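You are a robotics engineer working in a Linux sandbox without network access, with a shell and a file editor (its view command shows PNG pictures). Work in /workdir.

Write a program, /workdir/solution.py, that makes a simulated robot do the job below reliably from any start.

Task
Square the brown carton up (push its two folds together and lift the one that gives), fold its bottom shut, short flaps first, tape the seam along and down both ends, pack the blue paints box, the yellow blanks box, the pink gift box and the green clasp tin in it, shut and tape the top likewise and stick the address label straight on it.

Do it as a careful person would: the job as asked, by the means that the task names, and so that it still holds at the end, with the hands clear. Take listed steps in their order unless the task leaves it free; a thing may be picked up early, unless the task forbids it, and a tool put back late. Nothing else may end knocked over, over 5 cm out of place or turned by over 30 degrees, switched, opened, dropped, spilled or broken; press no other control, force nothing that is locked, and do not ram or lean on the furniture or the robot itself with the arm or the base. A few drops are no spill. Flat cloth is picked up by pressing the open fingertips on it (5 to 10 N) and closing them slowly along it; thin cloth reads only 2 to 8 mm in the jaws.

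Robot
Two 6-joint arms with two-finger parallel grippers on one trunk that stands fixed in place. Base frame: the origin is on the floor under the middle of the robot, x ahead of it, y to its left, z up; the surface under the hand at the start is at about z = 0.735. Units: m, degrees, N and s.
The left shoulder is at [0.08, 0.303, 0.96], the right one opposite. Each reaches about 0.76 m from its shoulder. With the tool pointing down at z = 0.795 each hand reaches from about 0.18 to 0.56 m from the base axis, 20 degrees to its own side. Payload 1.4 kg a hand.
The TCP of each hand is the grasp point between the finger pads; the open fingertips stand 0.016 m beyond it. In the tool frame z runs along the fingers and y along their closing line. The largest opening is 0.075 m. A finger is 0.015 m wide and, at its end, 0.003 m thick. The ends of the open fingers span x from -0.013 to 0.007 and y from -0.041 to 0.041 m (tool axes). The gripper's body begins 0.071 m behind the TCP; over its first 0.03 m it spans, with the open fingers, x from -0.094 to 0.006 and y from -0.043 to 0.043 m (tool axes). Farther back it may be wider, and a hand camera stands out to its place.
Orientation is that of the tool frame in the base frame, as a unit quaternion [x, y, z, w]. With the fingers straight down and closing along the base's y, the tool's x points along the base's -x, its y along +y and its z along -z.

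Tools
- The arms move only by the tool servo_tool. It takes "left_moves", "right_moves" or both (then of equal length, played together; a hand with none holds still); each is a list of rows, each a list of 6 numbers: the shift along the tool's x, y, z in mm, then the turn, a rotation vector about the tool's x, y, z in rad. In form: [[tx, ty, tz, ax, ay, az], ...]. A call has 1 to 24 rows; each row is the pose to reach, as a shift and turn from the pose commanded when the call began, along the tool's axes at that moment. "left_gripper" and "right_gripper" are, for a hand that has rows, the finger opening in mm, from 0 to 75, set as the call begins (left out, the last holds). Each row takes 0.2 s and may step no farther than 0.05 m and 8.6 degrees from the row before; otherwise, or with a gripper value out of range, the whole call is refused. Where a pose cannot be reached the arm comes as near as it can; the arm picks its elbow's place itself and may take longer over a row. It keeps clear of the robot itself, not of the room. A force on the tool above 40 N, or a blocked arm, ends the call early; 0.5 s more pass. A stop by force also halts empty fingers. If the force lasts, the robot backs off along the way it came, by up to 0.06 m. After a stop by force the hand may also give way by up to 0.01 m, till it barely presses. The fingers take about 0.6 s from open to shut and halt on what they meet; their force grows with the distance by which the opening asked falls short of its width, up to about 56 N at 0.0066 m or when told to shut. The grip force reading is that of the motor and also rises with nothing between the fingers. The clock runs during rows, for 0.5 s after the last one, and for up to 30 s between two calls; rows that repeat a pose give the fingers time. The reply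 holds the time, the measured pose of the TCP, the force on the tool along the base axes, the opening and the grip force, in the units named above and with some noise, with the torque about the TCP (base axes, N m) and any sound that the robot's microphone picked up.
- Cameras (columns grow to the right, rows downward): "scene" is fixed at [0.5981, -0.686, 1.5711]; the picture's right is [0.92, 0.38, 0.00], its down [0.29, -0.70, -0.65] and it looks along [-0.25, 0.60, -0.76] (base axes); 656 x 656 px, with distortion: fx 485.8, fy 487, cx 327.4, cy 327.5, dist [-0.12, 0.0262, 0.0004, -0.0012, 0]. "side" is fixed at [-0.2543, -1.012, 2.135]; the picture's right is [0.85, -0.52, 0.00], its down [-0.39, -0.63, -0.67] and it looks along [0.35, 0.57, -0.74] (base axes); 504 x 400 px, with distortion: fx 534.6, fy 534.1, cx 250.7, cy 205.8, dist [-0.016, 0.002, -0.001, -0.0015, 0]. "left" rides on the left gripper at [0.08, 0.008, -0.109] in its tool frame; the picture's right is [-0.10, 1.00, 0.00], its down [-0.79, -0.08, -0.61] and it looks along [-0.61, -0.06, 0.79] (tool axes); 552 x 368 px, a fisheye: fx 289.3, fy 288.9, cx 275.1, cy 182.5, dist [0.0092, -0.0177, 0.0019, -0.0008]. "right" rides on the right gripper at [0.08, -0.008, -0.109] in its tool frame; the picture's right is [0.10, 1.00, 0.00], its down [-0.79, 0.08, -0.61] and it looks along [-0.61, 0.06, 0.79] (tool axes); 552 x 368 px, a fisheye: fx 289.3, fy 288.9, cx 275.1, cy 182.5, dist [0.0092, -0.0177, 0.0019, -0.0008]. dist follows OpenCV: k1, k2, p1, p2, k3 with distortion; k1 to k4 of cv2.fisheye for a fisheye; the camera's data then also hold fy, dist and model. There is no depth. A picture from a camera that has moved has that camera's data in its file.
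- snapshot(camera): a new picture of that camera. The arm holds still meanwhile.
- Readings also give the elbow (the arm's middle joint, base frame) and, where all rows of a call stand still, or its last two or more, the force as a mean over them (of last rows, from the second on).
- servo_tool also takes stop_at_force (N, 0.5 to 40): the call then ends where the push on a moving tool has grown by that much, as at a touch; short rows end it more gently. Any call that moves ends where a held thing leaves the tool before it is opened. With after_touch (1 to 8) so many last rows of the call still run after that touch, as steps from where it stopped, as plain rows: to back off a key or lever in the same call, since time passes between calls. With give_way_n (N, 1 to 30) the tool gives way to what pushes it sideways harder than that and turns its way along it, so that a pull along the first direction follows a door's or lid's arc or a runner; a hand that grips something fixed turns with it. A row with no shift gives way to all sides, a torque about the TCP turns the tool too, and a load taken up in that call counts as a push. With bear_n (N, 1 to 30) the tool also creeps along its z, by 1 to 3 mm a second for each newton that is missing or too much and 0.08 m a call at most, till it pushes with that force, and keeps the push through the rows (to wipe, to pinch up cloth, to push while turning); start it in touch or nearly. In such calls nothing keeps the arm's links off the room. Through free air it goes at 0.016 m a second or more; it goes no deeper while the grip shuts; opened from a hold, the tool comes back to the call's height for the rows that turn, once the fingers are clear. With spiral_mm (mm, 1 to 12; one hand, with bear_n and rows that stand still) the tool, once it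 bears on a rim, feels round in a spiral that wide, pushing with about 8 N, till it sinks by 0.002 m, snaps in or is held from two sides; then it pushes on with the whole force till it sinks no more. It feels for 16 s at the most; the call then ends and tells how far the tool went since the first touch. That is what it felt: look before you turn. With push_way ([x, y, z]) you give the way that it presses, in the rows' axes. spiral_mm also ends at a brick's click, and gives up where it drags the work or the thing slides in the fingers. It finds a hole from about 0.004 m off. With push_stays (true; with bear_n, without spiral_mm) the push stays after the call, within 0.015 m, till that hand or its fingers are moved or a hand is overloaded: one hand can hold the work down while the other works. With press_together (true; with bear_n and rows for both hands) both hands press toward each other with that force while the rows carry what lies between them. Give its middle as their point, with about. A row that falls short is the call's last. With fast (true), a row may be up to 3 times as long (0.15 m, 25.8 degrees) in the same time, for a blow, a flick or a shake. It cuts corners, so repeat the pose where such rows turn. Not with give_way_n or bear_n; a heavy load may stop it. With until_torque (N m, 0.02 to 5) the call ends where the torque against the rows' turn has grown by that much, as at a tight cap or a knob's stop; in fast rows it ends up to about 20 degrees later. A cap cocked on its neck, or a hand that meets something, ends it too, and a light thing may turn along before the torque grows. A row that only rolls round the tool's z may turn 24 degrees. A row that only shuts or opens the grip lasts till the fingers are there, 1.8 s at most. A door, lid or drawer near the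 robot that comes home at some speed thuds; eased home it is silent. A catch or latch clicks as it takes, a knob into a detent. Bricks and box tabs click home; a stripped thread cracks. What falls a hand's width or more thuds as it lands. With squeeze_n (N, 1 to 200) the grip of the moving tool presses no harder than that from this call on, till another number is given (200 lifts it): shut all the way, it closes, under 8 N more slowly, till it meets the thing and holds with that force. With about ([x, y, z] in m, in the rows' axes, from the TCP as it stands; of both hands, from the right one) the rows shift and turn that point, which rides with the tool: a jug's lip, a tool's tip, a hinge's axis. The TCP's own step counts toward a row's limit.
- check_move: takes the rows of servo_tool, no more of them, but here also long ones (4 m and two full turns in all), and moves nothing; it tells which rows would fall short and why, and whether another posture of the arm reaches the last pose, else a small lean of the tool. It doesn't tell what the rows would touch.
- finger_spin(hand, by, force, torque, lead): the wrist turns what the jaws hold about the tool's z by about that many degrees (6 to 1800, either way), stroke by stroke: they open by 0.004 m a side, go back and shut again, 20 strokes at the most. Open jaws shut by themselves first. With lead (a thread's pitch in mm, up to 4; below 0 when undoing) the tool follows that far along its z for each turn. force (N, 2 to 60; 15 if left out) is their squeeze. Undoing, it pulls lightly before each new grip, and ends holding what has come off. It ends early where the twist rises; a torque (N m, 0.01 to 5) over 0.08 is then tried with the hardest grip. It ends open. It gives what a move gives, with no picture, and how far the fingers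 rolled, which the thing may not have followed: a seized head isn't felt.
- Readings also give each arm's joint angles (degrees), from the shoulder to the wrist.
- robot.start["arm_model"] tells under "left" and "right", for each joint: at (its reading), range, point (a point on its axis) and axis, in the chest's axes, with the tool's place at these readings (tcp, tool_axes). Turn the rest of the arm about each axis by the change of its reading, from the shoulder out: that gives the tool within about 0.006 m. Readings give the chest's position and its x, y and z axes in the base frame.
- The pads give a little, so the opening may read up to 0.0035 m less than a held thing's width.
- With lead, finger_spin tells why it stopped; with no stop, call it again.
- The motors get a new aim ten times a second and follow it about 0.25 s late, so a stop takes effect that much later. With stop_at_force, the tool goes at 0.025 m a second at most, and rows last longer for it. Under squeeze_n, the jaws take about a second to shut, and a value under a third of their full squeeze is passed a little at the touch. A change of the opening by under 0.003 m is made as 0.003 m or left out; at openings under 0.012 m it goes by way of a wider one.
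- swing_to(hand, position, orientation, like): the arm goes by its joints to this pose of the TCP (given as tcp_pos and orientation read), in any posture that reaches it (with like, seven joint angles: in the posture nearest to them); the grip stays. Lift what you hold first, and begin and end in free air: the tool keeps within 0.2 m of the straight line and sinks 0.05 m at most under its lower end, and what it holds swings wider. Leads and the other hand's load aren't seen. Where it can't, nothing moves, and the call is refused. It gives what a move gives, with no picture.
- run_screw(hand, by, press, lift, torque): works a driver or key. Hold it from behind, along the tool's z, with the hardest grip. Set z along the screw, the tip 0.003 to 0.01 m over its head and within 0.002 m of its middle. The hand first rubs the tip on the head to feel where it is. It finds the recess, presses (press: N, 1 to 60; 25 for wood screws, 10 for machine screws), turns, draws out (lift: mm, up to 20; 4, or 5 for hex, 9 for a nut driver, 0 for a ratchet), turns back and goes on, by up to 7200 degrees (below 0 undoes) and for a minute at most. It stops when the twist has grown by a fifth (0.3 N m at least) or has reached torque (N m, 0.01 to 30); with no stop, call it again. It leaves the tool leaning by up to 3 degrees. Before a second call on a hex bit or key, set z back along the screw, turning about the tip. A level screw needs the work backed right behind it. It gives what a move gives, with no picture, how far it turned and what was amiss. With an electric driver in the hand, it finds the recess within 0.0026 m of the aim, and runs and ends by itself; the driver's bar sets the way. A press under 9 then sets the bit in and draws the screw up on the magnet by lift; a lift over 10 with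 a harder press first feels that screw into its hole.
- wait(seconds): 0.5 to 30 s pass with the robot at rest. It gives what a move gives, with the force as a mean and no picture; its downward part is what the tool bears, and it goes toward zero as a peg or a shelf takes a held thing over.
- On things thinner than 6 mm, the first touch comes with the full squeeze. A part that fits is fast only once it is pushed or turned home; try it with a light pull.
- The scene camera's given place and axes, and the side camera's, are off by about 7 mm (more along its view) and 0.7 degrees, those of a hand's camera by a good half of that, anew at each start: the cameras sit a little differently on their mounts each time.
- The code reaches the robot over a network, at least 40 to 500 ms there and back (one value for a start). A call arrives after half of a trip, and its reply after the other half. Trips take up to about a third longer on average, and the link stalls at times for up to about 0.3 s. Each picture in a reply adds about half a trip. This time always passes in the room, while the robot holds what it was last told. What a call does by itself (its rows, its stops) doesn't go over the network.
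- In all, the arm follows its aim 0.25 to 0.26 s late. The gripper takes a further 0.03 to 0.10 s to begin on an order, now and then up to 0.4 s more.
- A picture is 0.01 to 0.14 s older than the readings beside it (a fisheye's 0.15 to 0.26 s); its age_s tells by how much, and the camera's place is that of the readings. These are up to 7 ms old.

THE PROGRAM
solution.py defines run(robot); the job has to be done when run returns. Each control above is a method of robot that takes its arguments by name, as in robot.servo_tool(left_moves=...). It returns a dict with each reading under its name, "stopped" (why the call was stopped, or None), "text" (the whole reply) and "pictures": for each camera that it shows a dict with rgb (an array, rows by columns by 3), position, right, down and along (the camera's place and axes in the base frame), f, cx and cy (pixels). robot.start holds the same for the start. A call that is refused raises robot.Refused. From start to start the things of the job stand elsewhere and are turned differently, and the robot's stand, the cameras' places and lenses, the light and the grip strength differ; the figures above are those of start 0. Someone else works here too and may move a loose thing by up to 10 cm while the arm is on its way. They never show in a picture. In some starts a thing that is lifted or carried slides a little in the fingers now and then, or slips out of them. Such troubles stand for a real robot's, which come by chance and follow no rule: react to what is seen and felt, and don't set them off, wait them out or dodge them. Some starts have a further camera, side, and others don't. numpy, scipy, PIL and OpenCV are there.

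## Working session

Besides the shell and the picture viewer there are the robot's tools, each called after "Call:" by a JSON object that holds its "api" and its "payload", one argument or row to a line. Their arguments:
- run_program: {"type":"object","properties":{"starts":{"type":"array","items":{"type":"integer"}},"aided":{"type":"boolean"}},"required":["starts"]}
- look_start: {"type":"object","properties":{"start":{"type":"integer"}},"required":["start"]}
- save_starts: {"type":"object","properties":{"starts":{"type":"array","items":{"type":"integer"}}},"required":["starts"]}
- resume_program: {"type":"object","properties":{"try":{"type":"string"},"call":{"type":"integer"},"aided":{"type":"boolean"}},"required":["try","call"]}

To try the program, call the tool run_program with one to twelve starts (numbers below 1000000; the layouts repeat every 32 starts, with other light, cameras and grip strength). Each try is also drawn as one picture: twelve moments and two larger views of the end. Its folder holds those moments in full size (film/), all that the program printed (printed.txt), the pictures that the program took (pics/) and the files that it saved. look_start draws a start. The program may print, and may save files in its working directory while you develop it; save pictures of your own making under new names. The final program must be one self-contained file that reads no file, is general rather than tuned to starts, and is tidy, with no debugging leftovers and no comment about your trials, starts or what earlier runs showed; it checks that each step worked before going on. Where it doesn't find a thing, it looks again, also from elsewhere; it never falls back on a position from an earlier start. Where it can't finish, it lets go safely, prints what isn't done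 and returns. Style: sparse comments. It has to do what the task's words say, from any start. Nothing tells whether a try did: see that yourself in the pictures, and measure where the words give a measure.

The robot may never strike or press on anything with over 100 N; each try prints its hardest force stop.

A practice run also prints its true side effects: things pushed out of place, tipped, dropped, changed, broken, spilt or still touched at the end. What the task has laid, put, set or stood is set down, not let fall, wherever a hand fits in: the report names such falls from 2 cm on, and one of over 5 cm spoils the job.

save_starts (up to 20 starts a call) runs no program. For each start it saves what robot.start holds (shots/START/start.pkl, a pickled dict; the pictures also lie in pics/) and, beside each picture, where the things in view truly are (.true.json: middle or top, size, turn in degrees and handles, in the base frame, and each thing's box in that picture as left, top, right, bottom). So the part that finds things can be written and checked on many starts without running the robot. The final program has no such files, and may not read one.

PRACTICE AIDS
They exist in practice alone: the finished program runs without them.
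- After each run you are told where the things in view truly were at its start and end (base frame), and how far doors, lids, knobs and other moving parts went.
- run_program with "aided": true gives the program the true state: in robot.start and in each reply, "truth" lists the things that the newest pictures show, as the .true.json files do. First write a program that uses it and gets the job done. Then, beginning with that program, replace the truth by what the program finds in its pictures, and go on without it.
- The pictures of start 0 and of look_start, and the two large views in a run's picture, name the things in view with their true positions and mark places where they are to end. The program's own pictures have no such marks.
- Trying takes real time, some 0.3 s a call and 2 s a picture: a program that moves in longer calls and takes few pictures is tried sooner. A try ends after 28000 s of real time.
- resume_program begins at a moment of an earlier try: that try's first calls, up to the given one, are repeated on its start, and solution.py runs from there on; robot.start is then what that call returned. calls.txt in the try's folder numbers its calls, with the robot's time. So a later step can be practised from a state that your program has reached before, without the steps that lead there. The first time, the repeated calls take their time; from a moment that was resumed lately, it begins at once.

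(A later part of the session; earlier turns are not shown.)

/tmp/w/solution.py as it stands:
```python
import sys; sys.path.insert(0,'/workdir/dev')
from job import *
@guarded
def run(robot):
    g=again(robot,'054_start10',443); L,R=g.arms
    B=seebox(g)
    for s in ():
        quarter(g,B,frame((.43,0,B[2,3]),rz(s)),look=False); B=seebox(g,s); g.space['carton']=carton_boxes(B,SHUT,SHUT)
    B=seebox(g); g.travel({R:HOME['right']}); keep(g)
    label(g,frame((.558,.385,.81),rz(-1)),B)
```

```bash
cd /workdir; cat dev/ex.py dev/harness.py dev/see0.py dev/dbg.py dev/plan.py; for f in tools/dry.py tools/log.sh tools/mont.py tools/maps.py tools/last.sh tools/tru.py; do echo "## $f"; cat $f; done
```

```text
from rig import *; from harness import *
def fresh(robot,s=10):
    g=Rig(Spy(robot)); cal=pickle.load(open('/workdir/dev/cal.pkl','rb'))
    for a in g.arms: a.error=cal[s,a.name]; a.aim=a.link(a.motor,a.way)
    return g
def rep(g,t,*arms):
    for a in arms: say(g.robot.n,t,a.name[0],'miss',((a.pose-a.goal)[:3,3]*1000).round(0),'dq',(a.link(a.motor,a.way)-a.aim).round(1),'F',a.force,'P',a.pressing.round(1),'w',a.width)
def snap(g,c='scene',t='',q=False):
    g.call('snapshot',camera=c)
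    if not q: say(g.robot.n,t,g.robot.carton())
ROLLER=vec(0.14,-0.05,0)
def gun_at(P,s,beta):
    sv=rz(s)@vec(1,0,0); b=np.radians(beta); X=-(np.cos(b)*sv+np.sin(b)*vec(0,0,1)); Z=-np.cross(sv,(0,0,1)); R=np.column_stack([X,np.cross(Z,X),Z])
    return frame(vec(*P)-R@ROLLER,R)
def aimcam(arm,eye,target,best=True):
    side=arm.side; M=frame((0.08,0.008*side,-0.109),Rot.from_matrix(np.column_stack([(-.1*side,1,0),(-.79,-.08*side,-.61),(-.61,-.06*side,.79)])).as_matrix())
    z=unit(vec(*target)-vec(*eye)); x=unit(np.cross(z,(0.001,0,1))); c=[frame(eye,np.column_stack([x,np.cross(z,x),z])@rz(r))@inv(M) for r in range(-180,180,15)]
    return c
def tr(g,n):
    t=g.robot.truth.get(n); say(g.robot.n,n,{k:v for k,v in t.items() if k not in('name','box')} if t else None)
def look_from(g,arm,target,dirs,dist,off=(0,-22)):
    """best reachable tool pose whose camera looks at target from one of dirs"""
    side=arm.side; M=frame((0.08,0.008*side,-0.109),Rot.from_matrix(np.column_stack([(-.1*side,1,0),(-.79,-.08*side,-.61),(-.61,-.06*side,.79)])).as_matrix())
    best=None
    for d in dirs:
        z=-unit(d); x=unit(np.cross(z,(0.01,0.02,1))); eye=vec(*target)-z*dist
        for r in range(-180,180,10):
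            T=frame(eye,np.column_stack([x,np.cross(z,x),z])@rz(r)@rx(off[1]))@inv(M)
            low=min(at(T,p)[2] for p in ((0,0,.016),(-.094,.05,-.07),(-.094,-.05,-.07),(.1,0,-.1)))
            sc=min(arm.room(T),15)+min(0,low-0.83)*1000-np.abs(arm.angles(T)-arm.aim).max()*.02
            if best is None or sc>best[0]: best=(sc,T)
    return best
def mount(side): return frame((0.08,0.008*side,-0.109),Rot.from_matrix(np.column_stack([(-.1*side,1,0),(-.79,-.08*side,-.61),(-.61,-.06*side,.79)])).as_matrix())
def handview(g,arm):
    r=g.call('snapshot',camera=arm.name); v=View(r['pictures'][arm.name],arm.name)
    v.T=arm.pose@inv(arm.read)@v.T@twist(arm.error[19:25]*MM_DEG); pickle.dump(v,open(f'snaps/{g.robot.n:04d}_view.pkl','wb')); return v
up=lambda T,h:shifted(T,(0,0,h))
ROLLER=vec(0.142,-0.05,0)
GN=frame((-0.08,-0.021,-0.006),down(0)); GV=frame((-0.04,-0.021,-0.006),down(180))
def load(arm,hold):
    if hold is None: arm.weight=0; arm.contact=vec(0,0,0.016)
    else: arm.weight=4.6; arm.heavy=at(inv(hold),(0.02,-0.005,0)); arm.contact=at(inv(hold),ROLLER)
def take_gun(g,G,hold):
    R=g.R; g.travel({R:up(G@hold,.09)},right_gripper=55); g.move({R:G@hold},step=.02); w=g.grip(R,0,rows=3); load(R,hold); g.move({R:up(G@hold,.07)},step=.02); return w
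def lay_gun(g,G,hold):
    R=g.R; g.move({R:up(G@hold,.003)},step=.015); load(R,None); g.move({R:G@hold},rows=2); g.grip(R,55,rows=2); g.move({R:up(G@hold,.09)})
def cpose(g):
    t=g.robot.truth['brown carton']; return frame((*t['centre'][:2],TABLE),rz(t['yaw']+90))
def tilt(g):
    t=g.robot.truth; o=[]
    for n in ('brown carton','brown carton inside','brown carton back wall'):
        if n in t and t[n]['n']==g.robot.n: o.append({k:v for k,v in t[n].items() if k in('centre','top','yaw','tilt','axis','foot_top_z')})
    say('   ',o)
def box_at(x,y,s,z=0.127): return frame((x,y,TABLE+z),rz(s))
def hinge(B,k):
    yaw,r,h={'+x':(0,.11,.047),'-x':(180,.11,.047),'+y':(90,.075,.051),'-y':(-90,.075,.051)}[k]
    return B@frame((0,0,0),rz(yaw))@frame((r,0,h))
def on_flap(H,a,r,side,lean,fwd,back,gap=.004):
    """closed fingertips on a flap at angle a; back=+-1: hinge y direction that the camera looks from"""
    d=vec(-np.sin(np.radians(a)),0,np.cos(np.radians(a))); n=vec(d[2],0,-d[0])
    R=ry(lean)@down(-90*back,fwd)
    return H@tip(r*d+gap*n+vec(0,side*back,0),R)
def tbox(g):
    t=g.robot.truth; a,b=t['brown carton'],t['brown carton back wall']
    c=(vec(*a['centre'])+vec(*b['centre']))/2; return frame(c,rz(wrap(a['yaw']-90,180)+90))
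def normal(H,a): return H[:3,:3]@vec(np.cos(np.radians(a)),0,np.sin(np.radians(a)))
def arc(H,a,r,side=0,gap=.002):
    s,c=np.sin(np.radians(a)),np.cos(np.radians(a)); return at(H,(-r*s+gap*c,side,r*c+gap*s))
def flap_angle(H,arm):
    p=at(inv(H),at(arm.pose,arm.contact)); return np.degrees(np.arctan2(-p[0],p[2])),np.hypot(p[0],p[2])
def fold_pair(g,H,pose,F,target,step=15,look=False):
    F={k:F for k in H}; a=10
    for _ in range(24):
        g.move({k:pose(k,a) for k in H},step=.008,rows=2,push={k:-normal(H[k],a-4)*F[k] for k in H})
        got={k:flap_angle(H[k],k) for k in H}; say(g.robot.n,round(a),[(round(F[k],1),round(got[k][0]),round(got[k][1]*1000),k.pressing.round(0)) for k in H])
        if look: snap(g)
        for k in H: F[k]=float(np.clip(F[k]+np.clip((a-got[k][0])*.14,-1.5,1.5),2,12))
        mean=np.mean([v[0] for v in got.values()])
        if a>=target and mean>target-8: return True
        a=min(target,max(a,min(a,mean+3)+step))
    return False
def true_gun(g,G):
    if g.robot.truth.get('red tape gun',{}).get('n',-9)<g.robot.n-2: return G
    t=g.robot.truth['red tape gun']; c=vec(*t['centre']); d=unit(vec(*t['handles'][0])-c); m=G[:3,:3]@unit(vec(-.093,-.018,0))
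    w=np.cross(m,d); return frame(c,Rot.from_rotvec(w).as_matrix()@G[:3,:3])
import pickle, os, sys, time, traceback
import numpy as np
np.set_printoptions(precision=3,suppress=True,linewidth=200)
_log=None
def say(*a):
    global _log
    if _log is None: _log=open('log.txt','w')
    print(*a,file=_log,flush=True)
class Spy:
    """Counts calls, logs replies and keeps the newest truth."""
    def __init__(s,robot,n=0):
        s._r=robot; s.start=robot.start; s.Refused=robot.Refused; s.n=n; s.truth={}; s.log=[]; s._take(robot.start)
    def _take(s,r):
        for t in r.get('truth') or []: s.truth[t['name']]=dict(t,n=s.n)
    def __getattr__(s,name):
        if name.startswith('__'): raise AttributeError(name)
        f=getattr(s._r,name)
        def g(**k):
            r=f(**k); s.n+=1; s._take(r); s.last=r
            s.log.append((s.n,name,{a:b for a,b in k.items() if not a.endswith('moves')},{a:b for a,b in r.items() if a!='pictures'}))
            extra=[l for l in r['text'].split('\n') if not l.startswith(('clock','left_','right_','chest','left joints','right joints','stops so far','stopped in row'))]
            if name!='snapshot' and (extra or r.get('stopped')): say('  [%d]'%s.n,name,r.get('stopped'),extra)
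            if name=='snapshot':
                import cv2
                os.makedirs('snaps',exist_ok=True); c=k['camera']; p=r['pictures'][c]
                pickle.dump((p,r.get('truth')),open(f'snaps/{s.n:04d}_{c}.pkl','wb')); cv2.imwrite(f'snaps/{s.n:04d}_{c}.png',p['rgb'][:,:,::-1])
            return r
        return g
    def __getstate__(s): return {}
    def __setstate__(s,d): pass
    def carton(s):
        o=[]
        for k,t in s.truth.items():
            if 'carton' in k and t['n']>=s.n-2:
                k=k.replace('brown carton','').strip()
                if 'now' in t: abs(t['now'])>2.5 and o.append(''.join(w[0] for w in k.split())+('k' if k.startswith('back') else '')+'=%g'%t['now'])
                elif not k: o.append('C%s y%g t%g'%(t['centre'],t['yaw'],t['tilt']))
                else: pass
        return ' '.join(sorted(o))
def keep(g,tag=''):
    os.makedirs('ck',exist_ok=True); pickle.dump(g,open(f'ck/{g.robot.n}.pkl','wb')); say(f'== checkpoint {g.robot.n} {tag}')
def again(robot,run,n):
    g=pickle.load(open(f'/workdir/runs/{run}/ck/{n}.pkl','rb')); g.robot=Spy(robot,n)
    import rig
    if not hasattr(g,'space'): g.space=rig.Space()
    if type(robot).__name__=='Dry': robot.adopt(g,run,n)
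    return g
def guarded(f):
    def run(robot):
        t=time.time(); trace()
        try: f(robot)
        except Exception: say(traceback.format_exc()); print('EXC',traceback.format_exc()[-600 if type(robot).__name__=='Dry' else -90:])
        say('real time',round(time.time()-t))
    return run

def trace():
    import rig
    plain=rig.Rig.send; f=open('trace.txt','w')
    def send(g,orders,**k):
        n=g.robot.n; aims={a:a.aim.copy() for a in orders}; ok=plain(g,orders,**k)
        who=[x.name for x in traceback.extract_stack()[-6:-1] if x.name not in('run','<module>','<genexpr>','<lambda>')]
        for a in orders: print(n+1,g.robot.n,'/'.join(who[-3:]),a.name[0],len(orders[a]),'ok' if ok else 'STOP','q',aims[a].round(0),'dq',(a.link(a.motor,a.way)-aims[a]).round(1),'push',a.push.round(1),'P',a.pressing.round(1),'F',a.force,'w',a.width,file=f,flush=True)
        return ok
    rig.Rig.send=send
from geo import *
from scipy.optimize import least_squares, minimize
TABLE=0.735
def sample(img,uv):
    m=np.asarray(uv,np.float32).reshape(-1,1,2)
    out=np.concatenate([cv2.remap(img,m[i:i+30000],None,cv2.INTER_LINEAR,borderMode=cv2.BORDER_REPLICATE) for i in range(0,len(m),30000)])
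    return out.reshape(uv.shape[:-1]+img.shape[2:])
def prepare(v):
    c=cv2.GaussianBlur(v.rgb.astype(np.float32),(0,0),0.7)+4
    L=np.log(c); ab=np.dstack([L[...,0]-L[...,1],L[...,1]-L[...,2]]); g=c.mean(2)
    gx,gy=np.meshgrid(np.linspace(.25,.75,40),np.linspace(-.6,.65,80))
    uv=v.pixel(np.dstack([gx,gy,np.full_like(gx,TABLE)]).reshape(-1,3)); uv=uv[inside(v,uv)]
    s,l=sample(ab,uv),sample(g,uv); k=(l>80)&(np.abs(s-0.04).max(1)<0.16)
    s,l=s[k],l[k]; m=np.median(s,0)
    for r in (.08,.05,.04): k=np.abs(s-m).max(1)<r; m=np.median(s[k],0)
    v.ab=(ab-m).astype(np.float32); v.grey=g/np.median(l[k])
    t=v.ab@vec(.2,.31).astype(np.float32)/0.1361; off=np.abs(v.ab@vec(.31,-.2).astype(np.float32))/0.369
    v.card=(np.clip(t,0,1)*np.clip((1.9-t)/0.3,0,1)*np.clip((0.12-off)/0.05,0,1)*np.clip((v.grey-.25)/.15,0,1)).astype(np.float32)
    dark=((v.grey<0.45)&(t<0.6)).astype(np.uint8)
    v.dark=cv2.dilate(cv2.morphologyEx(dark,cv2.MORPH_OPEN,np.ones((7,7))),np.ones((7,7))).astype(np.float32)
    return v
def inside(v,uv,m=3): return (uv[...,0]>m)&(uv[...,0]<v.w-1-m)&(uv[...,1]>m)&(uv[...,1]<v.h-1-m)
def seg(a,b,inward,kind,gap=0.008,trim=0.004):
    a,b=vec(*a),vec(*b); L=np.linalg.norm(b-a); u=(b-a)/L
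    s=np.linspace(trim,L-trim,max(2,int(L/gap)))
    return [(a+u*t,u,vec(*inward),kind) for t in s]
def pack(items): return [np.array(x) for x in zip(*items)]
def search(v,T,P,U,I,kind,reach):
    uv=v.pixel(P,T); t=v.pixel(P+U*1e-3,T)-uv; n=np.c_[t[:,1],-t[:,0]]/np.linalg.norm(t,axis=1,keepdims=True)
    n*=np.where(((v.pixel(P+I*1e-3,T)-uv)*n).sum(1)>0,-1,1)[:,None]
    s=np.arange(-reach-2,reach+2.01,0.5); line=uv[:,None]+n[:,None]*s[None,:,None]
    c,g=sample(v.card,line),sample(v.grey,line)
    step=(c[:,:-8]*.5+c[:,2:-6]*.5-c[:,6:-2]*.5-c[:,8:]*.5)
    cg=c*g; step=0.5*step+0.5*(cg[:,2:-6]-cg[:,6:-2])/np.maximum(cg.max(1,keepdims=True),.4)
    dip=(np.minimum(g[:,:-8],g[:,8:])-g[:,4:-4])/np.maximum(g[:,:-8],.2)
    sc=np.where(kind[:,None]==0,step,dip*np.where(kind==1,2,8)[:,None]); s=s[4:-4]
    k=np.argmax(sc*(1-0.3*(s/reach)**2),1); i=np.arange(len(k)); k1=np.clip(k,1,len(s)-2)
    a,b,d=sc[i,k1-1],sc[i,k1],sc[i,k1+1]; off=np.clip(.5*(a-d)/np.minimum(a-2*b+d,-1e-6),-1,1)*.5
    hit=uv+n*(s[k1]+off)[:,None]
    ok=(k==k1)&(b>0.3)&inside(v,hit)&(sample(v.dark,hit)<0.1)
    return hit,n,ok
def flat_edges():
    z=lambda y:0.0128 if y<0.035 else 0.0128-(y-0.035)/0.15*0.0058
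    P=lambda x,y:(x,y,z(y)); E=[]
    for s in (-1,1):
        E+=seg(P(s*.127,-.182),P(s*.127,.032),(-s,0,0),0)+seg(P(s*.123,.038),P(s*.123,.182),(-s,0,0),0)
        E+=seg(P(s*.051,-.182),P(s*.127,-.182),(0,1,0),0)+seg(P(s*.051,.182),P(s*.123,.182),(0,-1,0),0)
        E+=seg(P(s*.055,.035),P(s*.123,.035),(0,1,0),1,0.004)
        E+=seg(P(s*.051,-.182),P(s*.051,.032),(1,0,0),2)+seg(P(s*.047,.038),P(s*.047,.182),(1,0,0),2)
    E+=seg(P(-.051,-.185),P(.051,-.185),(0,1,0),0)+seg(P(-.047,.185),P(.047,.185),(0,-1,0),0)
    return pack(E)
def coarse(v,C):
    gx,gy=np.meshgrid(np.linspace(-.16,.16,33),np.linspace(-.22,.22,45)); P=np.c_[gx.ravel(),gy.ravel(),np.full(gx.size,.01)]
    w=np.where((np.abs(P[:,0])<.125)&(np.abs(P[:,1])<.185),1.,-1.); P=at(C,P)
    img=(v.card*2-1)*(1-v.dark); x=np.zeros(3)
    for sig in (8,3):
        b=cv2.GaussianBlur(img,(0,0),sig)
        def cost(x):
            uv=v.pixel(P,v.T@twist(np.r_[0,0,0,x])); return -(sample(b,uv)*w*inside(v,uv)).sum()
        x=minimize(cost,x,method='Nelder-Mead',options=dict(initial_simplex=x+np.vstack([np.zeros(3),np.eye(3)*.04]),xatol=1e-3,fatol=.1)).x
    return np.r_[0,0,0,x]
def locate(v,C):
    P,U,I,K=flat_edges(); P=at(C,P); U=U@C[:3,:3].T; I=I@C[:3,:3].T
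    x=coarse(v,C)
    for reach in (14,9,6,4,3,3):
        hit,n,ok=search(v,v.T@twist(x),P,U,I,K,reach)
        if reach>5: ok&=K<2
        f=lambda x:np.r_[((v.pixel(P[ok],v.T@twist(x))-hit[ok])*n[ok]).sum(1),x[:3]/0.03]
        r=least_squares(f,x,loss='soft_l1' if reach>5 else 'cauchy',f_scale=max(.6,reach/6)); x=r.x
    return v.T@twist(x),hit[ok],np.median(np.abs(f(x))),P,r.jac
import json, glob, pickle, os, numpy as np, cv2
from geo import *
def load(png):
    d=json.load(open(png[:-4]+'.json')); d['rgb']=cv2.imread(png)[:,:,::-1]
    return View(d, png)
def start(s): return pickle.load(open(f'/workdir/shots/{s}/start.pkl','rb'))
def truth(s):
    out={}
    for f in glob.glob(f'/workdir/shots/{s}/pics/000_*.true.json'):
        for t in json.load(open(f))['things']: out.setdefault(t['name'],t)
    return out
def canvas(v,s=2): return cv2.resize(v.rgb[:,:,::-1],None,fx=s,fy=s,interpolation=cv2.INTER_CUBIC)
def line(im,v,pts,col=(0,255,0),s=2,closed=False,T=None):
    pts=np.array(pts,float)
    if closed: pts=np.vstack([pts,pts[:1]])
    P=np.vstack([np.linspace(a,b,12) for a,b in zip(pts[:-1],pts[1:])])
    uv=(v.pixel(P,T)+.5)*s-.5
    cv2.polylines(im,[np.round(np.clip(uv,-5000,5000)*16).astype(np.int32)],False,col,1,cv2.LINE_AA,4)
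def dots(im,uv,col=(0,0,255),s=2,r=1):
    for p in np.reshape(uv,(-1,2)): cv2.circle(im,tuple(np.round(((np.clip(p,-3000,3000)+.5)*s-.5)*16).astype(int).tolist()),r*16,col,-1,cv2.LINE_AA,4)
def mont(ims,out,cols=3,scale=1):
    ims=[cv2.resize(i,None,fx=scale,fy=scale,interpolation=cv2.INTER_AREA) if scale!=1 else i for i in ims]
    h=max(i.shape[0] for i in ims); w=max(i.shape[1] for i in ims); rows=(len(ims)+cols-1)//cols
    M=np.zeros((rows*h,min(cols,len(ims))*w,3),np.uint8)
    for k,im in enumerate(ims):
        r,c=divmod(k,cols); M[r*h:r*h+im.shape[0],c*w:c*w+im.shape[1]]=im if im.ndim==3 else im[...,None]
    cv2.imwrite(out,M)
def text(im,t,y=14): cv2.putText(im,t,(3,y),cv2.FONT_HERSHEY_SIMPLEX,0.5,(0,255,255),1,cv2.LINE_AA)
"""offline helpers: hand point model, carton panels, clearance, drawing"""
from ex import *
def hand_points(w=0.0):
    P=[]
    for s in (-1,1):
        for t in np.linspace(0,1,14):
            z=.016-t*.087; x0=-.013-t*.081; x1=.007
            for x in np.linspace(x0,x1,2+int((x1-x0)/.008)):
                P+=[(x,s*(w/2),z),(x,s*min(w/2+.003+t*.025,max(.043,w/2+.003)),z)]
    for x in np.linspace(-.094,.006,9):
        for y in np.linspace(-.05,.05,9):
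            for z in (-.071,-.086,-.101): P.append((x,y,z))
    for z in np.linspace(-.1,-.2,9):
        for a in np.radians(np.arange(0,360,30)): P.append((-.044+.036*np.cos(a),.036*np.sin(a),z))
    for t in np.linspace(0,1,8): P.append((t*.08,0,-.135+t*.026))
    for d in np.array([(i,j,k) for i in (-1,1) for j in (-1,1) for k in (-1,1)])*.014: P.append(vec(.085,0,-.115)+d)
    return np.array(P)
def arm_points(arm,T,w=0.0):
    q=arm.angles(T); _,J,A=forward(arm.side,q); out=[at(T,hand_points(w))]
    for a,b,r in ((J[2],J[3],.03),(J[3],J[4],.035)):
        u=unit(b-a); n=A[1]; m=np.cross(u,n)
        for t in np.linspace(0,1,10):
            out.append([a+(b-a)*t+r*(np.cos(k)*n+np.sin(k)*m) for k in np.arange(8)*np.pi/4])
    return np.vstack(out)
def boxdist(P,T,half):
    d=np.abs(at(inv(T),P))-half
    return np.linalg.norm(np.maximum(d,0),axis=1)+np.minimum(d.max(1),0)
def panels(B,up=(0,0,0,0),low=(0,0,0,0)):
    """B: centre of the box, x long, z up. flap angles inward for +x,-x,+y,-y"""
    o={}
    for k,(yaw,r,wd,h) in enumerate(((0,.11,.15,.047),(180,.11,.15,.047),(90,.075,.22,.051),(-90,.075,.22,.051))):
        W=B@frame((0,0,0),rz(yaw))@frame((r,0,0)); n='+x -x +y -y'.split()[k]
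        o['wall'+n]=(W,vec(.00175,wd/2,h))
        o['up'+n]=(W@frame((0,0,h),ry(-up[k]))@frame((0,0,.038)),vec(.00175,wd/2-.003,.038))
        o['low'+n]=(W@frame((0,0,-h),ry(low[k]))@frame((0,0,-.038)),vec(.00175,wd/2-.003,.038))
    return o
def near(P,o,lim=.02):
    d={k:boxdist(P,*v).min() for k,v in o.items()}; d['table']=P[:,2].min()-TABLE
    return {k:int(round(v*1000)) for k,v in d.items() if v<lim}
def ck(run,n): return pickle.load(open(f'/workdir/runs/{run}/ck/{n}.pkl','rb'))
def sweep(arm,Ts,o,w=0.0,joint=False,lim=.02):
    """print worst room and clearance along a list of poses"""
    for i,(A,B) in enumerate(zip(Ts,Ts[1:])):
        if joint:
            qa,qb=arm.angles(A),arm.angles(B); S=[arm.stand(arm.error)@forward(arm.side,qa+(qb-qa)*s)[0] for s in np.linspace(0,1,15)]
        else: S=[blend(A,B,s) for s in np.linspace(0,1,12)]
        worst={}
        for T in S:
            for k,v in near(arm_points(arm,T,w),o,lim).items(): worst[k]=min(worst.get(k,99),v)
        print(arm.name[0],i,'room',round(min(arm.room(T) for T in S)),'q',arm.angles(B).round(0),worst)
def gun_points():
    P=[(x,-.021+y,-.006+z) for x in np.linspace(-.152,-.02,10) for y in (-.012,.012) for z in (-.018,.018)]
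    P+=[(.038+.053*np.cos(a),.006+.053*np.sin(a),z) for a in np.arange(20)*np.pi/10 for z in (-.028,0,.025)]
    P+=[(.142+.012*np.cos(a),-.05+.012*np.sin(a),z) for a in np.arange(6)*np.pi/3 for z in (-.028,0,.025)]+[(.131,-.027,z) for z in (-.028,0,.025)]
    return np.array(P)
def full_points(arm,T,w=0.0):
    q=arm.angles(T); _,J,A=forward(arm.side,q); out=[at(T,hand_points(w))]
    bend=J[2]-.06*(rz(q[0])@ry(q[1]+q[2]))[:,0]
    for a,b,r in ((J[1],J[2],.036),(J[2],bend,.036),(bend,J[3],.028),(J[3],J[4],.036)):
        u=unit(b-a); n=A[1]; m=np.cross(u,n)
        for t in np.linspace(-.08,1.08,12): out.append([a+(b-a)*t+r*(np.cos(k)*n+np.sin(k)*m) for k in np.arange(8)*np.pi/4])
    return np.vstack(out)
def gap(P,Q):
    from scipy.spatial import cKDTree
    return cKDTree(P).query(Q)[0].min()
## tools/dry.py
"""kinematic dry run of solution.py: only tells about reach and exceptions"""
import sys,os,glob,shutil; sys.path.insert(0,'/workdir/dev'); sys.path.insert(0,'/workdir')
from plan import *
os.makedirs('/tmp/dry',exist_ok=True); os.chdir('/tmp/dry')
class Dry:
    Refused=RuntimeError
    def __init__(s): s.start=pickle.load(open('/workdir/shots/10/start.pkl','rb')); s.rows=0
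    def adopt(s,g,run,n):
        s.g=g; s.truth=[]
        for f in sorted(glob.glob(f'/workdir/runs/{run}/snaps/*_scene.pkl')):
            if int(os.path.basename(f)[:4])<=n: s.pic,s.truth=pickle.load(open(f,'rb'))
        if os.environ.get('UP'): s.truth=[dict(name='brown carton',centre=[.4945,.038,.787],yaw=-68,tilt=90)]
        g.robot._take({'truth':s.truth})
    def reply(s):
        r={'stopped':None,'text':'','truth':s.truth}
        for a in s.g.arms:
            e=a.error; q=a.aim-e[:6]+e[6:12]*a.way-a.droop(a.aim-e[:6],e); T=forward(a.side,q)[0]; n=a.name
            r.update({n+'_tcp_pos':T[:3,3],n+'_orientation':Rot.from_matrix(T[:3,:3]).as_quat(),n+'_joint angles':[-a.side*q[0],q[1],0,q[2],q[3],90+a.side*q[4],-a.side*q[5]],n+'_grip_width':0.02,n+'_ft_force':[0,0,0]})
        return r
    def servo_tool(s,**k): s.rows+=len(k.get('left_moves') or k['right_moves'])+3; return s.reply()
    def wait(s,**k): return s.reply()
    def snapshot(s,camera): return dict(s.reply(),pictures={camera:s.start['pictures'][camera]})
import solution; d=Dry(); solution.run(d); print('dry seconds',d.rows*.2)
## tools/log.sh
#!/bin/bash
tools/last.sh "$@" | sed -E 's/ dq \[[^]]*\] F \[[^]]*\]//; s/ (rw|bwk)=[-0-9.]*//g; s/np.float64//g; s/ (bbfk|fbf|lbf|rbf|lw)=(9[0-9]|89)[0-9.]*//g'
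## tools/mont.py
import sys, cv2, numpy as np
def montage(files, out, cols=4, scale=1.0, crop=None, labels=None):
    ims=[]
    for i,f in enumerate(files):
        im=cv2.imread(f) if isinstance(f,str) else f
        if im is None: continue
        if crop: im=im[crop[1]:crop[3],crop[0]:crop[2]]
        im=cv2.resize(im,None,fx=scale,fy=scale,interpolation=cv2.INTER_CUBIC if scale>1 else cv2.INTER_AREA)
        lab = labels[i] if labels else (f[-28:] if isinstance(f,str) else str(i))
        cv2.putText(im,lab,(3,12),cv2.FONT_HERSHEY_SIMPLEX,0.4,(0,255,255),1)
        ims.append(im)
    h=max(i.shape[0] for i in ims); w=max(i.shape[1] for i in ims)
    rows=(len(ims)+cols-1)//cols
    M=np.zeros((rows*h,cols*w,3),np.uint8)
    for k,im in enumerate(ims):
        r,c=divmod(k,cols); M[r*h:r*h+im.shape[0],c*w:c*w+im.shape[1]]=im
    cv2.imwrite(out,M)
if __name__=='__main__':
    import argparse
    a=argparse.ArgumentParser(); a.add_argument('out'); a.add_argument('files',nargs='+'); a.add_argument('-c',type=int,default=4); a.add_argument('-s',type=float,default=1.0); a.add_argument('-r',type=int,nargs=4,default=None)
    x=a.parse_args(); montage(x.files,x.out,x.c,x.s,x.r)
## tools/maps.py
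import sys; sys.path.insert(0,'/workdir/dev')
from dbg import *
from see0 import *
ims=[]
for s in range(int(sys.argv[1]),int(sys.argv[2])):
    st=start(s); 
    gx,gy=np.meshgrid(np.linspace(.95,.1,213),np.linspace(.75,-.75,376),indexing='ij')
    acc=[]
    for c in ('side','scene'):
        v=View(st['pictures'][c]); uv=v.pixel(np.dstack([gx,gy,np.full_like(gx,TABLE)]))
        acc.append(cv2.remap(v.rgb[:,:,::-1],uv.astype(np.float32),None,cv2.INTER_LINEAR))
    im=acc[1].copy()
    px=lambda p:(int((.75-p[1])*250),int((.95-p[0])*250))
    for n,t in truth(s).items():
        if 'size' in t and 'centre' in t:
            c=vec(*t['centre']); R=rz(t['yaw']); a,b=t['size'][:2]
            if n=='brown carton': c=c+R@vec(0.075,0,0); a,b=.37,.254
            P=[px(c+R@vec(i*a/2,j*b/2,0)) for i,j in ((1,1),(1,-1),(-1,-1),(-1,1))]
            cv2.polylines(im,[np.array(P)],True,(0,255,0),1,cv2.LINE_AA)
    for x in (.2,.4,.6,.8): cv2.line(im,px((x,.75)),px((x,.72)),(255,255,0)); cv2.line(im,px((x,.01)),px((x,-.01)),(255,255,0))
    text(im,str(s)); ims.append(im)
mont(ims,'v/a.png',4)
## tools/last.sh
#!/bin/bash
# usage: last.sh [cols scale x0 y0 x1 y1]
cd /workdir; d=$(ls -d runs/* | sort -V | tail -1); echo $d; cat $d/log.txt | cut -c1-260 | tail -${TAIL:-60}
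f=$(ls $d/snaps/*${CAM}.png 2>/dev/null | tail -${N:-12})
[ -n "$f" ] && python3 tools/mont.py v/a.png $f -c ${1:-4} -s ${2:-0.6} ${3:+-r $3 $4 $5 $6}
## tools/tru.py
import json,glob
def truth(s):
    out={}
    for f in glob.glob(f'shots/{s}/pics/000_*.true.json'):
        for t in json.load(open(f))['things']:
            out.setdefault(t['name'],t)
    return out
```

```bash
cd /workdir; for r in 019 020 023 025; do d=$(ls -d runs/${r}_* | head -1); echo "#### $d"; cat $d/solution.py; done
```

```text
#### runs/019_start10
import sys; sys.path.insert(0,'/workdir/dev')
from ex import *
@guarded
def run(robot):
    g=fresh(robot); L,R=g.arms; O=vec(0,0,0)
    G=frame((0.446,-0.252,0.764),rz(2)); P=frame((0.55,-0.40,0.764),rz(-82))
    take_gun(g,G,GN); g.move({R:up(P@GN,.07)}); lay_gun(g,P,GN); snap(g); tr(g,'red tape gun')
    C=cpose(g)@frame((0,-.075,0)); D=frame((0.42,-0.03,TABLE))
    H={L:tip((0,.13,.009),rx(-15)@down(0)),R:tip((0,-.13,.0125),rx(15)@down(0))}
    g.travel({a:up(C@T,.06) for a,T in H.items()},left_gripper=0,right_gripper=0)
    g.move({a:C@T for a,T in H.items()},step=.015); g.move({a:C@T for a,T in H.items()},push={L:vec(0,0,-4),R:vec(0,0,-4)},rows=2)
    k=unit(D[:3,3]-C[:3,3])*1.5
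    g.move({a:D@T for a,T in H.items()},push={L:vec(0,0,-4)+k,R:vec(0,0,-4)+k},step=.015); rep(g,'drag',L,R)
    g.move({a:up(D@T,.04) for a,T in H.items()},push={L:O,R:O},step=.02); snap(g); keep(g)
    C=cpose(g)@frame((0,-.075,0))
    def ends(gap,zr=0,zl=0): return {L:C@tip((0,.185+gap,.004+zl),rx(-38)@down(0),(-.003,-.003,.016)),R:C@tip((0,-.185-gap,.0087+zr),rx(38)@down(0),(-.003,.007,.016))}
    g.move(ends(.015,.03,.03),right_gripper=8); g.move(ends(.015),step=.01); rep(g,'down',L,R)
    f=lambda F,z:{L:C[:3,:3]@vec(0,-F,-2),R:C[:3,:3]@vec(0,F,z)}
    g.move(ends(.015),push=f(0,-2),rows=2); g.move(ends(0),push=f(5,-2),step=.005); rep(g,'touch',L,R); snap(g,'right'); keep(g)
    for F,z in ((14,0),(18,.012),(22,.02),(26,.025)):
        g.move(ends(0,z),push=f(F,0.5),rows=3); rep(g,F,L,R); snap(g)
        if g.robot.truth['brown carton back wall']['now']<170: break
    keep(g)
#### runs/020_start10
import sys; sys.path.insert(0,'/workdir/dev')
from ex import *
@guarded
def run(robot):
    g=again(robot,'019_start10',27); L,R=g.arms; O=vec(0,0,0)
    C=frame((0.423,-0.02,TABLE),rz(-1)); EDGE=vec(-.003,.007,.016); R.contact=EDGE
    def fold(a): return vec(0,-.035-.15*np.cos(np.radians(a)),.0035+.15*np.sin(np.radians(a)))
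    def go(a,left,aim=.185,k=1):
        c=fold(a); tq=k*min(.1+.016*a,.9); d=unit(vec(0,aim,0)-c); t=vec(0,np.sin(np.radians(a)),np.cos(np.radians(a))); F=d*np.clip(tq/.15/max(d@t,.05),0,14)
        T=C@tip(c,rx(np.interp(a,(60,140),(38,15)))@down(0,np.interp(a,(20,90),(0,15))),EDGE)
        g.move({L:left,R:T},push={R:C[:3,:3]@F,L:vec(0,-F[1]*(left is TL),-2*(left is TL))},step=.015)
    TL=C@tip((0,.185,.004),rx(-38)@down(0),(-.003,-.003,.016))
    for a in (25,45,65,85,100): go(a,TL); rep(g,a,R); snap(g) if a in (45,100) else 0
    keep(g)
    go(110,TL,aim=.12); TL2=shifted(TL,(0,.10,.12)); go(112,TL2,aim=.09); rep(g,112,R); snap(g)
    for a in (125,140): go(a,TL2,aim=.11); rep(g,a,R); snap(g)
    keep(g)
    go(120,TL2,aim=.1,k=.4); go(95,TL2,aim=.03,k=0); g.move({R:shifted(R.goal,(0,-.04,.03))}); snap(g); keep(g)
#### runs/023_start10
import sys; sys.path.insert(0,'/workdir/dev')
from ex import *
@guarded
def run(robot):
    g=again(robot,'020_start10',45); L,R=g.arms; O=vec(0,0,0); TIP=vec(-.003,0,.016); L.contact=R.contact=TIP
    C=frame((0.411,0.043,TABLE),rz(-3))
    def pinch(a,phi=15): return ry(a)@rz(phi)@down(0,90,-90)
    T=C@frame((-.095,0.02,.153),pinch(25))
    g.move({R:shifted(R.goal,(-.06,-.03,.05)),L:frame((.33,.40,.95),down(0))})
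    g.travel({R:C@frame((-.17,-.10,.2),pinch(60,20))},right_gripper=65); g.travel({R:T@frame((0,0,-.06))}); g.move({R:T},step=.015); snap(g); snap(g,'right',q=1); rep(g,'in',R)
    g.move({R:up(T,.02)},rows=4,right_gripper=0); snap(g); tilt(g); rep(g,'pinch',R); keep(g)
    D=frame((0.46,-0.05,TABLE),rz(-145))
    for P in (C@frame((-.07,-.0,.22),pinch(40)),frame((.38,-.05,1.0),rz(-25)@pinch(65)),frame((.39,-.10,1.02),rz(-80)@pinch(90)),D@frame((.075,0.02,.26),pinch(100))):
        g.move({R:P},step=.02); snap(g); tilt(g)
    rep(g,'hang',R); keep(g)
    g.move({R:D@frame((.075,0.02,.22),pinch(95))},step=.01); snap(g); tilt(g); rep(g,'down',R)
    g.grip(R,40,rows=3); g.move({R:R.goal@frame((0,0,-.06))}); snap(g); tilt(g); keep(g)
#### runs/025_start10
import sys; sys.path.insert(0,'/workdir/dev')
from ex import *
@guarded
def run(robot):
    g=again(robot,'023_start10',53); L,R=g.arms; O=vec(0,0,0)
    C=frame((0.411,0.043,TABLE),rz(-3))
    def pinch(a,phi=15): return ry(a)@rz(phi)@down(0,90,-90)
    D=frame((0.45,-0.02,TABLE),rz(-158))
    g.move({R:[C@frame((-.085,.02,.27),pinch(35)),frame((.36,-.02,1.03),rz(-25)@pinch(65))]},step=.025)
    g.move({R:[frame((.37,-.08,1.02),rz(-80)@pinch(90)),D@frame((.075,0.02,.26),pinch(100))]},step=.025)
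    g.move({R:D@frame((.075,0.02,.222),pinch(95))},step=.01)
    g.grip(R,40,rows=3); g.move({R:D@frame((.078,.02,.28),pinch(105))}); snap(g); keep(g)
    B=tbox(g); say(B[:3,3],heading(B[:3,0]))
    def short(a,r=.06,lean=25,gap=.004): return {L:on_flap(hinge(B,'+x'),a,r,.025,lean,0,1,gap),R:on_flap(hinge(B,'-x'),a,r,.025,lean,10,-1,gap)}
    P=short(0,gap=.025)
    g.move({R:frame((.40,-.17,1.02),down(22,20))},right_gripper=0); g.travel({L:up(P[L],.04),R:up(P[R],.03)},left_gripper=0); g.move(P); snap(g)
    for aa in ((0,15,30,45),(60,75,90),(105,120,135)):
        Q=[short(a,np.interp(a,(45,135),(.06,.05))) for a in aa]; g.move({a:[q[a] for q in Q] for a in g.arms},step=.01); rep(g,aa[-1],L,R); snap(g)
    keep(g)
    Q=[short(90,.05),short(80,.04,gap=.07)]; g.move({a:[q[a] for q in Q] for a in g.arms},step=.015); snap(g); keep(g)
```

```bash
cd /workdir; ls runs | tr '\n' ' '; for r in 031 039 040 044 048; do d=$(ls -d runs/${r}_* | head -1); echo "#### $d"; cat $d/solution.py; done
```

```text
003_start10 004_start10 004_start13 004_start23 005_start10 006_start10 007_start10 008_start10 009_start10 010_start10 011_start10 012_start10 013_start10 014_start10 015_start10 016_start10 017_start10 018_start10 019_start10 020_start10 021_start10 022_start10 023_start10 024_start10 025_start10 026_start10 027_start10 028_start10 029_start10 030_start10 031_start10 032_start10 033_start10 034_start10 035_start10 036_start10 037_start10 038_start10 039_start10 040_start10 041_start10 042_start10 043_start10 044_start10 045_start10 046_start10 047_start10 048_start10 049_start10 049_start13 049_start23 050_start10 051_start10 052_start10 053_start10 054_start10 055_start10 056_start10 057_start10 #### runs/031_start10
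import sys; sys.path.insert(0,'/workdir/dev')
from ex import *
@guarded
def run(robot):
    g=again(robot,'029_start10',77); L,R=g.arms; O=vec(0,0,0); Z=vec(0,0,1)
    B=tbox(g); H={R:hinge(B,'+y'),L:hinge(B,'-y')}; Y=B[:3,1]
    def near(a,gap=.002,r=.06): return tip(arc(H[R],a,r,.012,gap),H[R][:3,:3]@down(180,np.interp(a,(0,90),(70,45))))
    def far(a,w,r=.05,gap=.002): return tip(arc(H[L],a,r,.062,gap),B[:3,:3]@down(180,55),(-.003,w/2,.016))
    g.travel({L:up(far(0,0,gap=0),.06),R:up(near(0,.025),.05)},right_gripper=70,left_gripper=60); g.move({L:far(0,0,gap=0),R:near(0,.025)})
    g.move({R:near(0),L:L.goal},step=.008,left_gripper=0); snap(g); keep(g)
    for F in (4,6,8,10):
        g.move({R:near(18),L:L.goal},rows=2,push={R:-Y*F-Z,L:Y*F-Z*2}); rep(g,F,L,R); snap(g)
        closed=((L.pose-L.goal)[:3,3]-(R.pose-R.goal)[:3,3])@Y; say(closed)
        if closed>0.005: break
    for a in (40,65,90):
        f=-normal(H[R],a)*3; g.move({R:near(a,r=.055),L:L.goal},step=.008,push={R:f,L:-Y*(f@Y)-Z}); rep(g,a,L,R); snap(g)
    g.move({R:R.goal,L:L.goal},rows=2,push={R:-Z*12,L:O},left_gripper=60); rep(g,'pin',L,R); snap(g); keep(g)
    L.contact=vec(-.003,.03,.016); g.move({L:far(0,.06,.06)},step=.01)
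    for F in (4,6,8,10):
        g.move({R:R.goal,L:far(18,.06,.06)},rows=2,push={L:Y*F-Z,R:-Y*F*.7-Z*12}); rep(g,F,L,R); snap(g)
        closed=((L.pose-L.goal)[:3,3]-(R.pose-R.goal)[:3,3])@Y; say(closed)
        if closed>0.005: break
    for a,r in ((40,.055),(65,.05),(90,.045)):
        f=-normal(H[L],a)*3; g.move({R:R.goal,L:far(a,.06,r)},step=.008,push={L:f,R:-Y*(f@Y)*.5-Z*8}); rep(g,a,L,R); snap(g)
    L.contact=TIP; g.move({R:R.goal,L:L.goal},rows=2,push={L:-Z*10,R:O})
    g.move({R:shifted(R.goal,(-.02,-.10,.06))}); rep(g,'hold',L); snap(g); keep(g)
#### runs/039_start10
import sys; sys.path.insert(0,'/workdir/dev')
from ex import *
@guarded
def run(robot):
    g=again(robot,'031_start10',97); L,R=g.arms; O=vec(0,0,0); Z=vec(0,0,1)
    B=tbox(g); H={R:hinge(B,'+y'),L:hinge(B,'-y')}; Y=B[:3,1]
    def far(a,tw,w=0,gap=0,r=.05,lean=55): return tip(arc(H[L],a,r,.068,gap),B[:3,:3]@rx(-tw)@down(180,lean),(-.003,w/2,.016))
    g.move({L:far(0,0)},rows=3,left_gripper=0)
    g.move({L:[far(b,b+3) for b in range(10,61,10)]+[far(48,48),far(35,35)]},step=.008,swing=5,push={L:-Z*1}); L.contact=vec(-.003,.025,.016)
    g.move({L:far(35,0,.05,.002,.057)},swing=5,left_gripper=50); snap(g); B=tbox(g); H[L]=hinge(B,'-y')
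    for a,F in ((55,4),(72,6.5),(90,8.5)):
        g.move({L:far(a,0,.05,.002,.06)},step=.008,push={L:-normal(H[L],a)*F}); rep(g,a,L,R); snap(g)
    L.contact=TIP; B=tbox(g); say('L in box',at(inv(B),at(L.pose,TIP)))
    hold=lambda lean:tip(at(B,(.07,0,.053)),B[:3,:3]@down(180,lean))
    g.move({L:hold(55)},rows=3,push={L:-Z*12})
    g.move({R:R.goal,L:hold(50)},rows=3,push={L:-Z*16,R:O})
    g.move({R:shifted(R.goal,(-.02,-.10,.06))}); snap(g)
    g.move({L:hold(30)},rows=3,push={L:-Z*20}); rep(g,'hold',L); snap(g); keep(g); say('L in box',at(inv(tbox(g)),at(L.pose,TIP)))
    if g.robot.truth['brown carton front bottom flap']['now']<84: return
    G=frame((0.55,-0.40,0.764),rz(-82)); V=frame((-0.052,-0.021,-0.006),down(180))
    g.move({R:frame((.33,-.25,.95),down(0,20))})
    say(take_gun(g,G,V)); snap(g); keep(g)
    B=tbox(g); s=heading(B[:3,0]); X=B[:3,0]
    P=lambda x,z: at(B,(x,0,z))
    g.move({R:up(R.goal,.1)})
    g.travel({R:gun_at(P(-.19,.06),s,120)@V}); snap(g); keep(g); tr(g,'red tape gun')
#### runs/040_start10
import sys; sys.path.insert(0,'/workdir/dev')
from ex import *
@guarded
def run(robot):
    g=again(robot,'039_start10',123); L,R=g.arms; O=vec(0,0,0); Z=vec(0,0,1); snap(g,q=1)
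    V=frame((-0.052,-0.021,-0.006),down(180))
    B=tbox(g); s=heading(B[:3,0]); X=B[:3,0]; P=lambda x,z: at(B,(x,0,z))
    def ro(t,look=True):
        say(g.robot.n,t,'roller',(at(inv(B),at(R.pose,R.contact))*1000).round(0),'P',(R.pressing@B[:3,:3]).round(1),'F',(R.force@B[:3,:3]).round(1))
        if look:
            snap(g); t=g.robot.truth['red tape gun']; G=R.pose@inv(V); say('   gun true-model',((vec(*t['centre'])-G[:3,3])@B[:3,:3]*1000).round(0),t['yaw'],t['tilt'],[k for k in g.robot.truth if 'tape' in k])
    go=lambda x,z,b,F,**k: g.move({R:gun_at(P(x,z),s,b)@V},push={R:F},**k)
    go(-.15,0.0,135,O); ro('near')
    go(-.124,0.0,135,O,step=.01); ro('touch',0)
    go(-.124,0.0,135,X*5,rows=3); ro('press'); keep(g)
    go(-.124,0.025,130,X*5+Z*1,step=.008); ro('up',0)
    go(-.124,0.05,120,X*5+Z*2,step=.008); ro('up')
    for a in (30,60,90):
        c,sn=np.cos(np.radians(a)),np.sin(np.radians(a))
        go(-.111-.013*c,.052+.013*sn,120-a*.4,(X*c-Z*sn)*5+(X*sn+Z*c)*2,step=.008); ro(a,0)
    go(-.07,.065,85,X*2-Z*5,step=.008); ro('top'); keep(g)
    snap(g,'right',q=1); snap(g,'left',q=1)
#### runs/044_start10
import sys; sys.path.insert(0,'/workdir/dev')
from job import *
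@guarded
def run(robot):
    g=again(robot,'039_start10',123); L,R=g.arms
    B=seebox(g); say(B[:3,3])
    tape_pass(g,B,0,True); snap(g); keep(g)
    if g.robot.truth['brown carton front bottom flap']['now']<84: return
    G=frame((0.55,-0.40,0.764),rz(-82))
    g.move({R:gun_at(at(B,(-.2,0,.11)),119,115)@REVERSED})
    g.travel({R:up(G@REVERSED,.17)}); g.move({R:up(G@REVERSED,.07)}); lay_gun(g,G,REVERSED); tr(g,'red tape gun')
    g.move({R:frame((.33,-.25,.98),down(0,20))})
    B=seebox(g); keep(g)
    quarter(g,B,frame(B[:3,3],rz(40))); B=seebox(g,40); keep(g)
    quarter(g,B,frame(B[:3,3],rz(-55))); B=seebox(g); keep(g)
#### runs/048_start10
import sys; sys.path.insert(0,'/workdir/dev')
from job import *
@guarded
def run(robot):
    g=again(robot,'047_start10',221); L,R=g.arms
    G=frame((0.55,-0.40,0.764),rz(-82))
    g.travel({R:up(G@REVERSED,.07)}); lay_gun(g,G,REVERSED); g.space['gun']=gun_boxes(G)
    B=seebox(g); g.move({L:L.goal},rows=2,push={L:O}); g.move({L:L.within(shifted(L.goal,B[:3,0]*.03+UP*.03))})
    keep(g); W=vec(.425,.01,112); M=vec(.44,0,112)
    roll(g,vec(*B[:2,3],heading(B[:3,0])),True,M); roll(g,M,False,W)
    g.travel({L:frame((.33,.33,.95),down(0)),R:frame((.33,-.28,.95),down(0))}); g.flipped=-1; B=upright(g); say(B[:3,3]); keep(g)
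    for name,a in (('blue paints box',((-.035,-.057,-.062),.037,30,15)),('yellow blanks box',((-.04,-.061,-.068),-.037,30,-15)),('pink gift box',((0,.003,-.006),-.037,-4,-15,.02)),('green clasp tin',((.025,.028,.022),.028,10,6))):
        B=upright(g); g.space['carton']=carton_boxes(B,low=SHUT); pack(g,name,B,*a); keep(g)
        if 'pink' in name: g.travel({L:frame((.33,.33,.95),down(0))})
    g.travel({R:frame((.33,-.28,.95),down(0))}); snap(g); keep(g)
```

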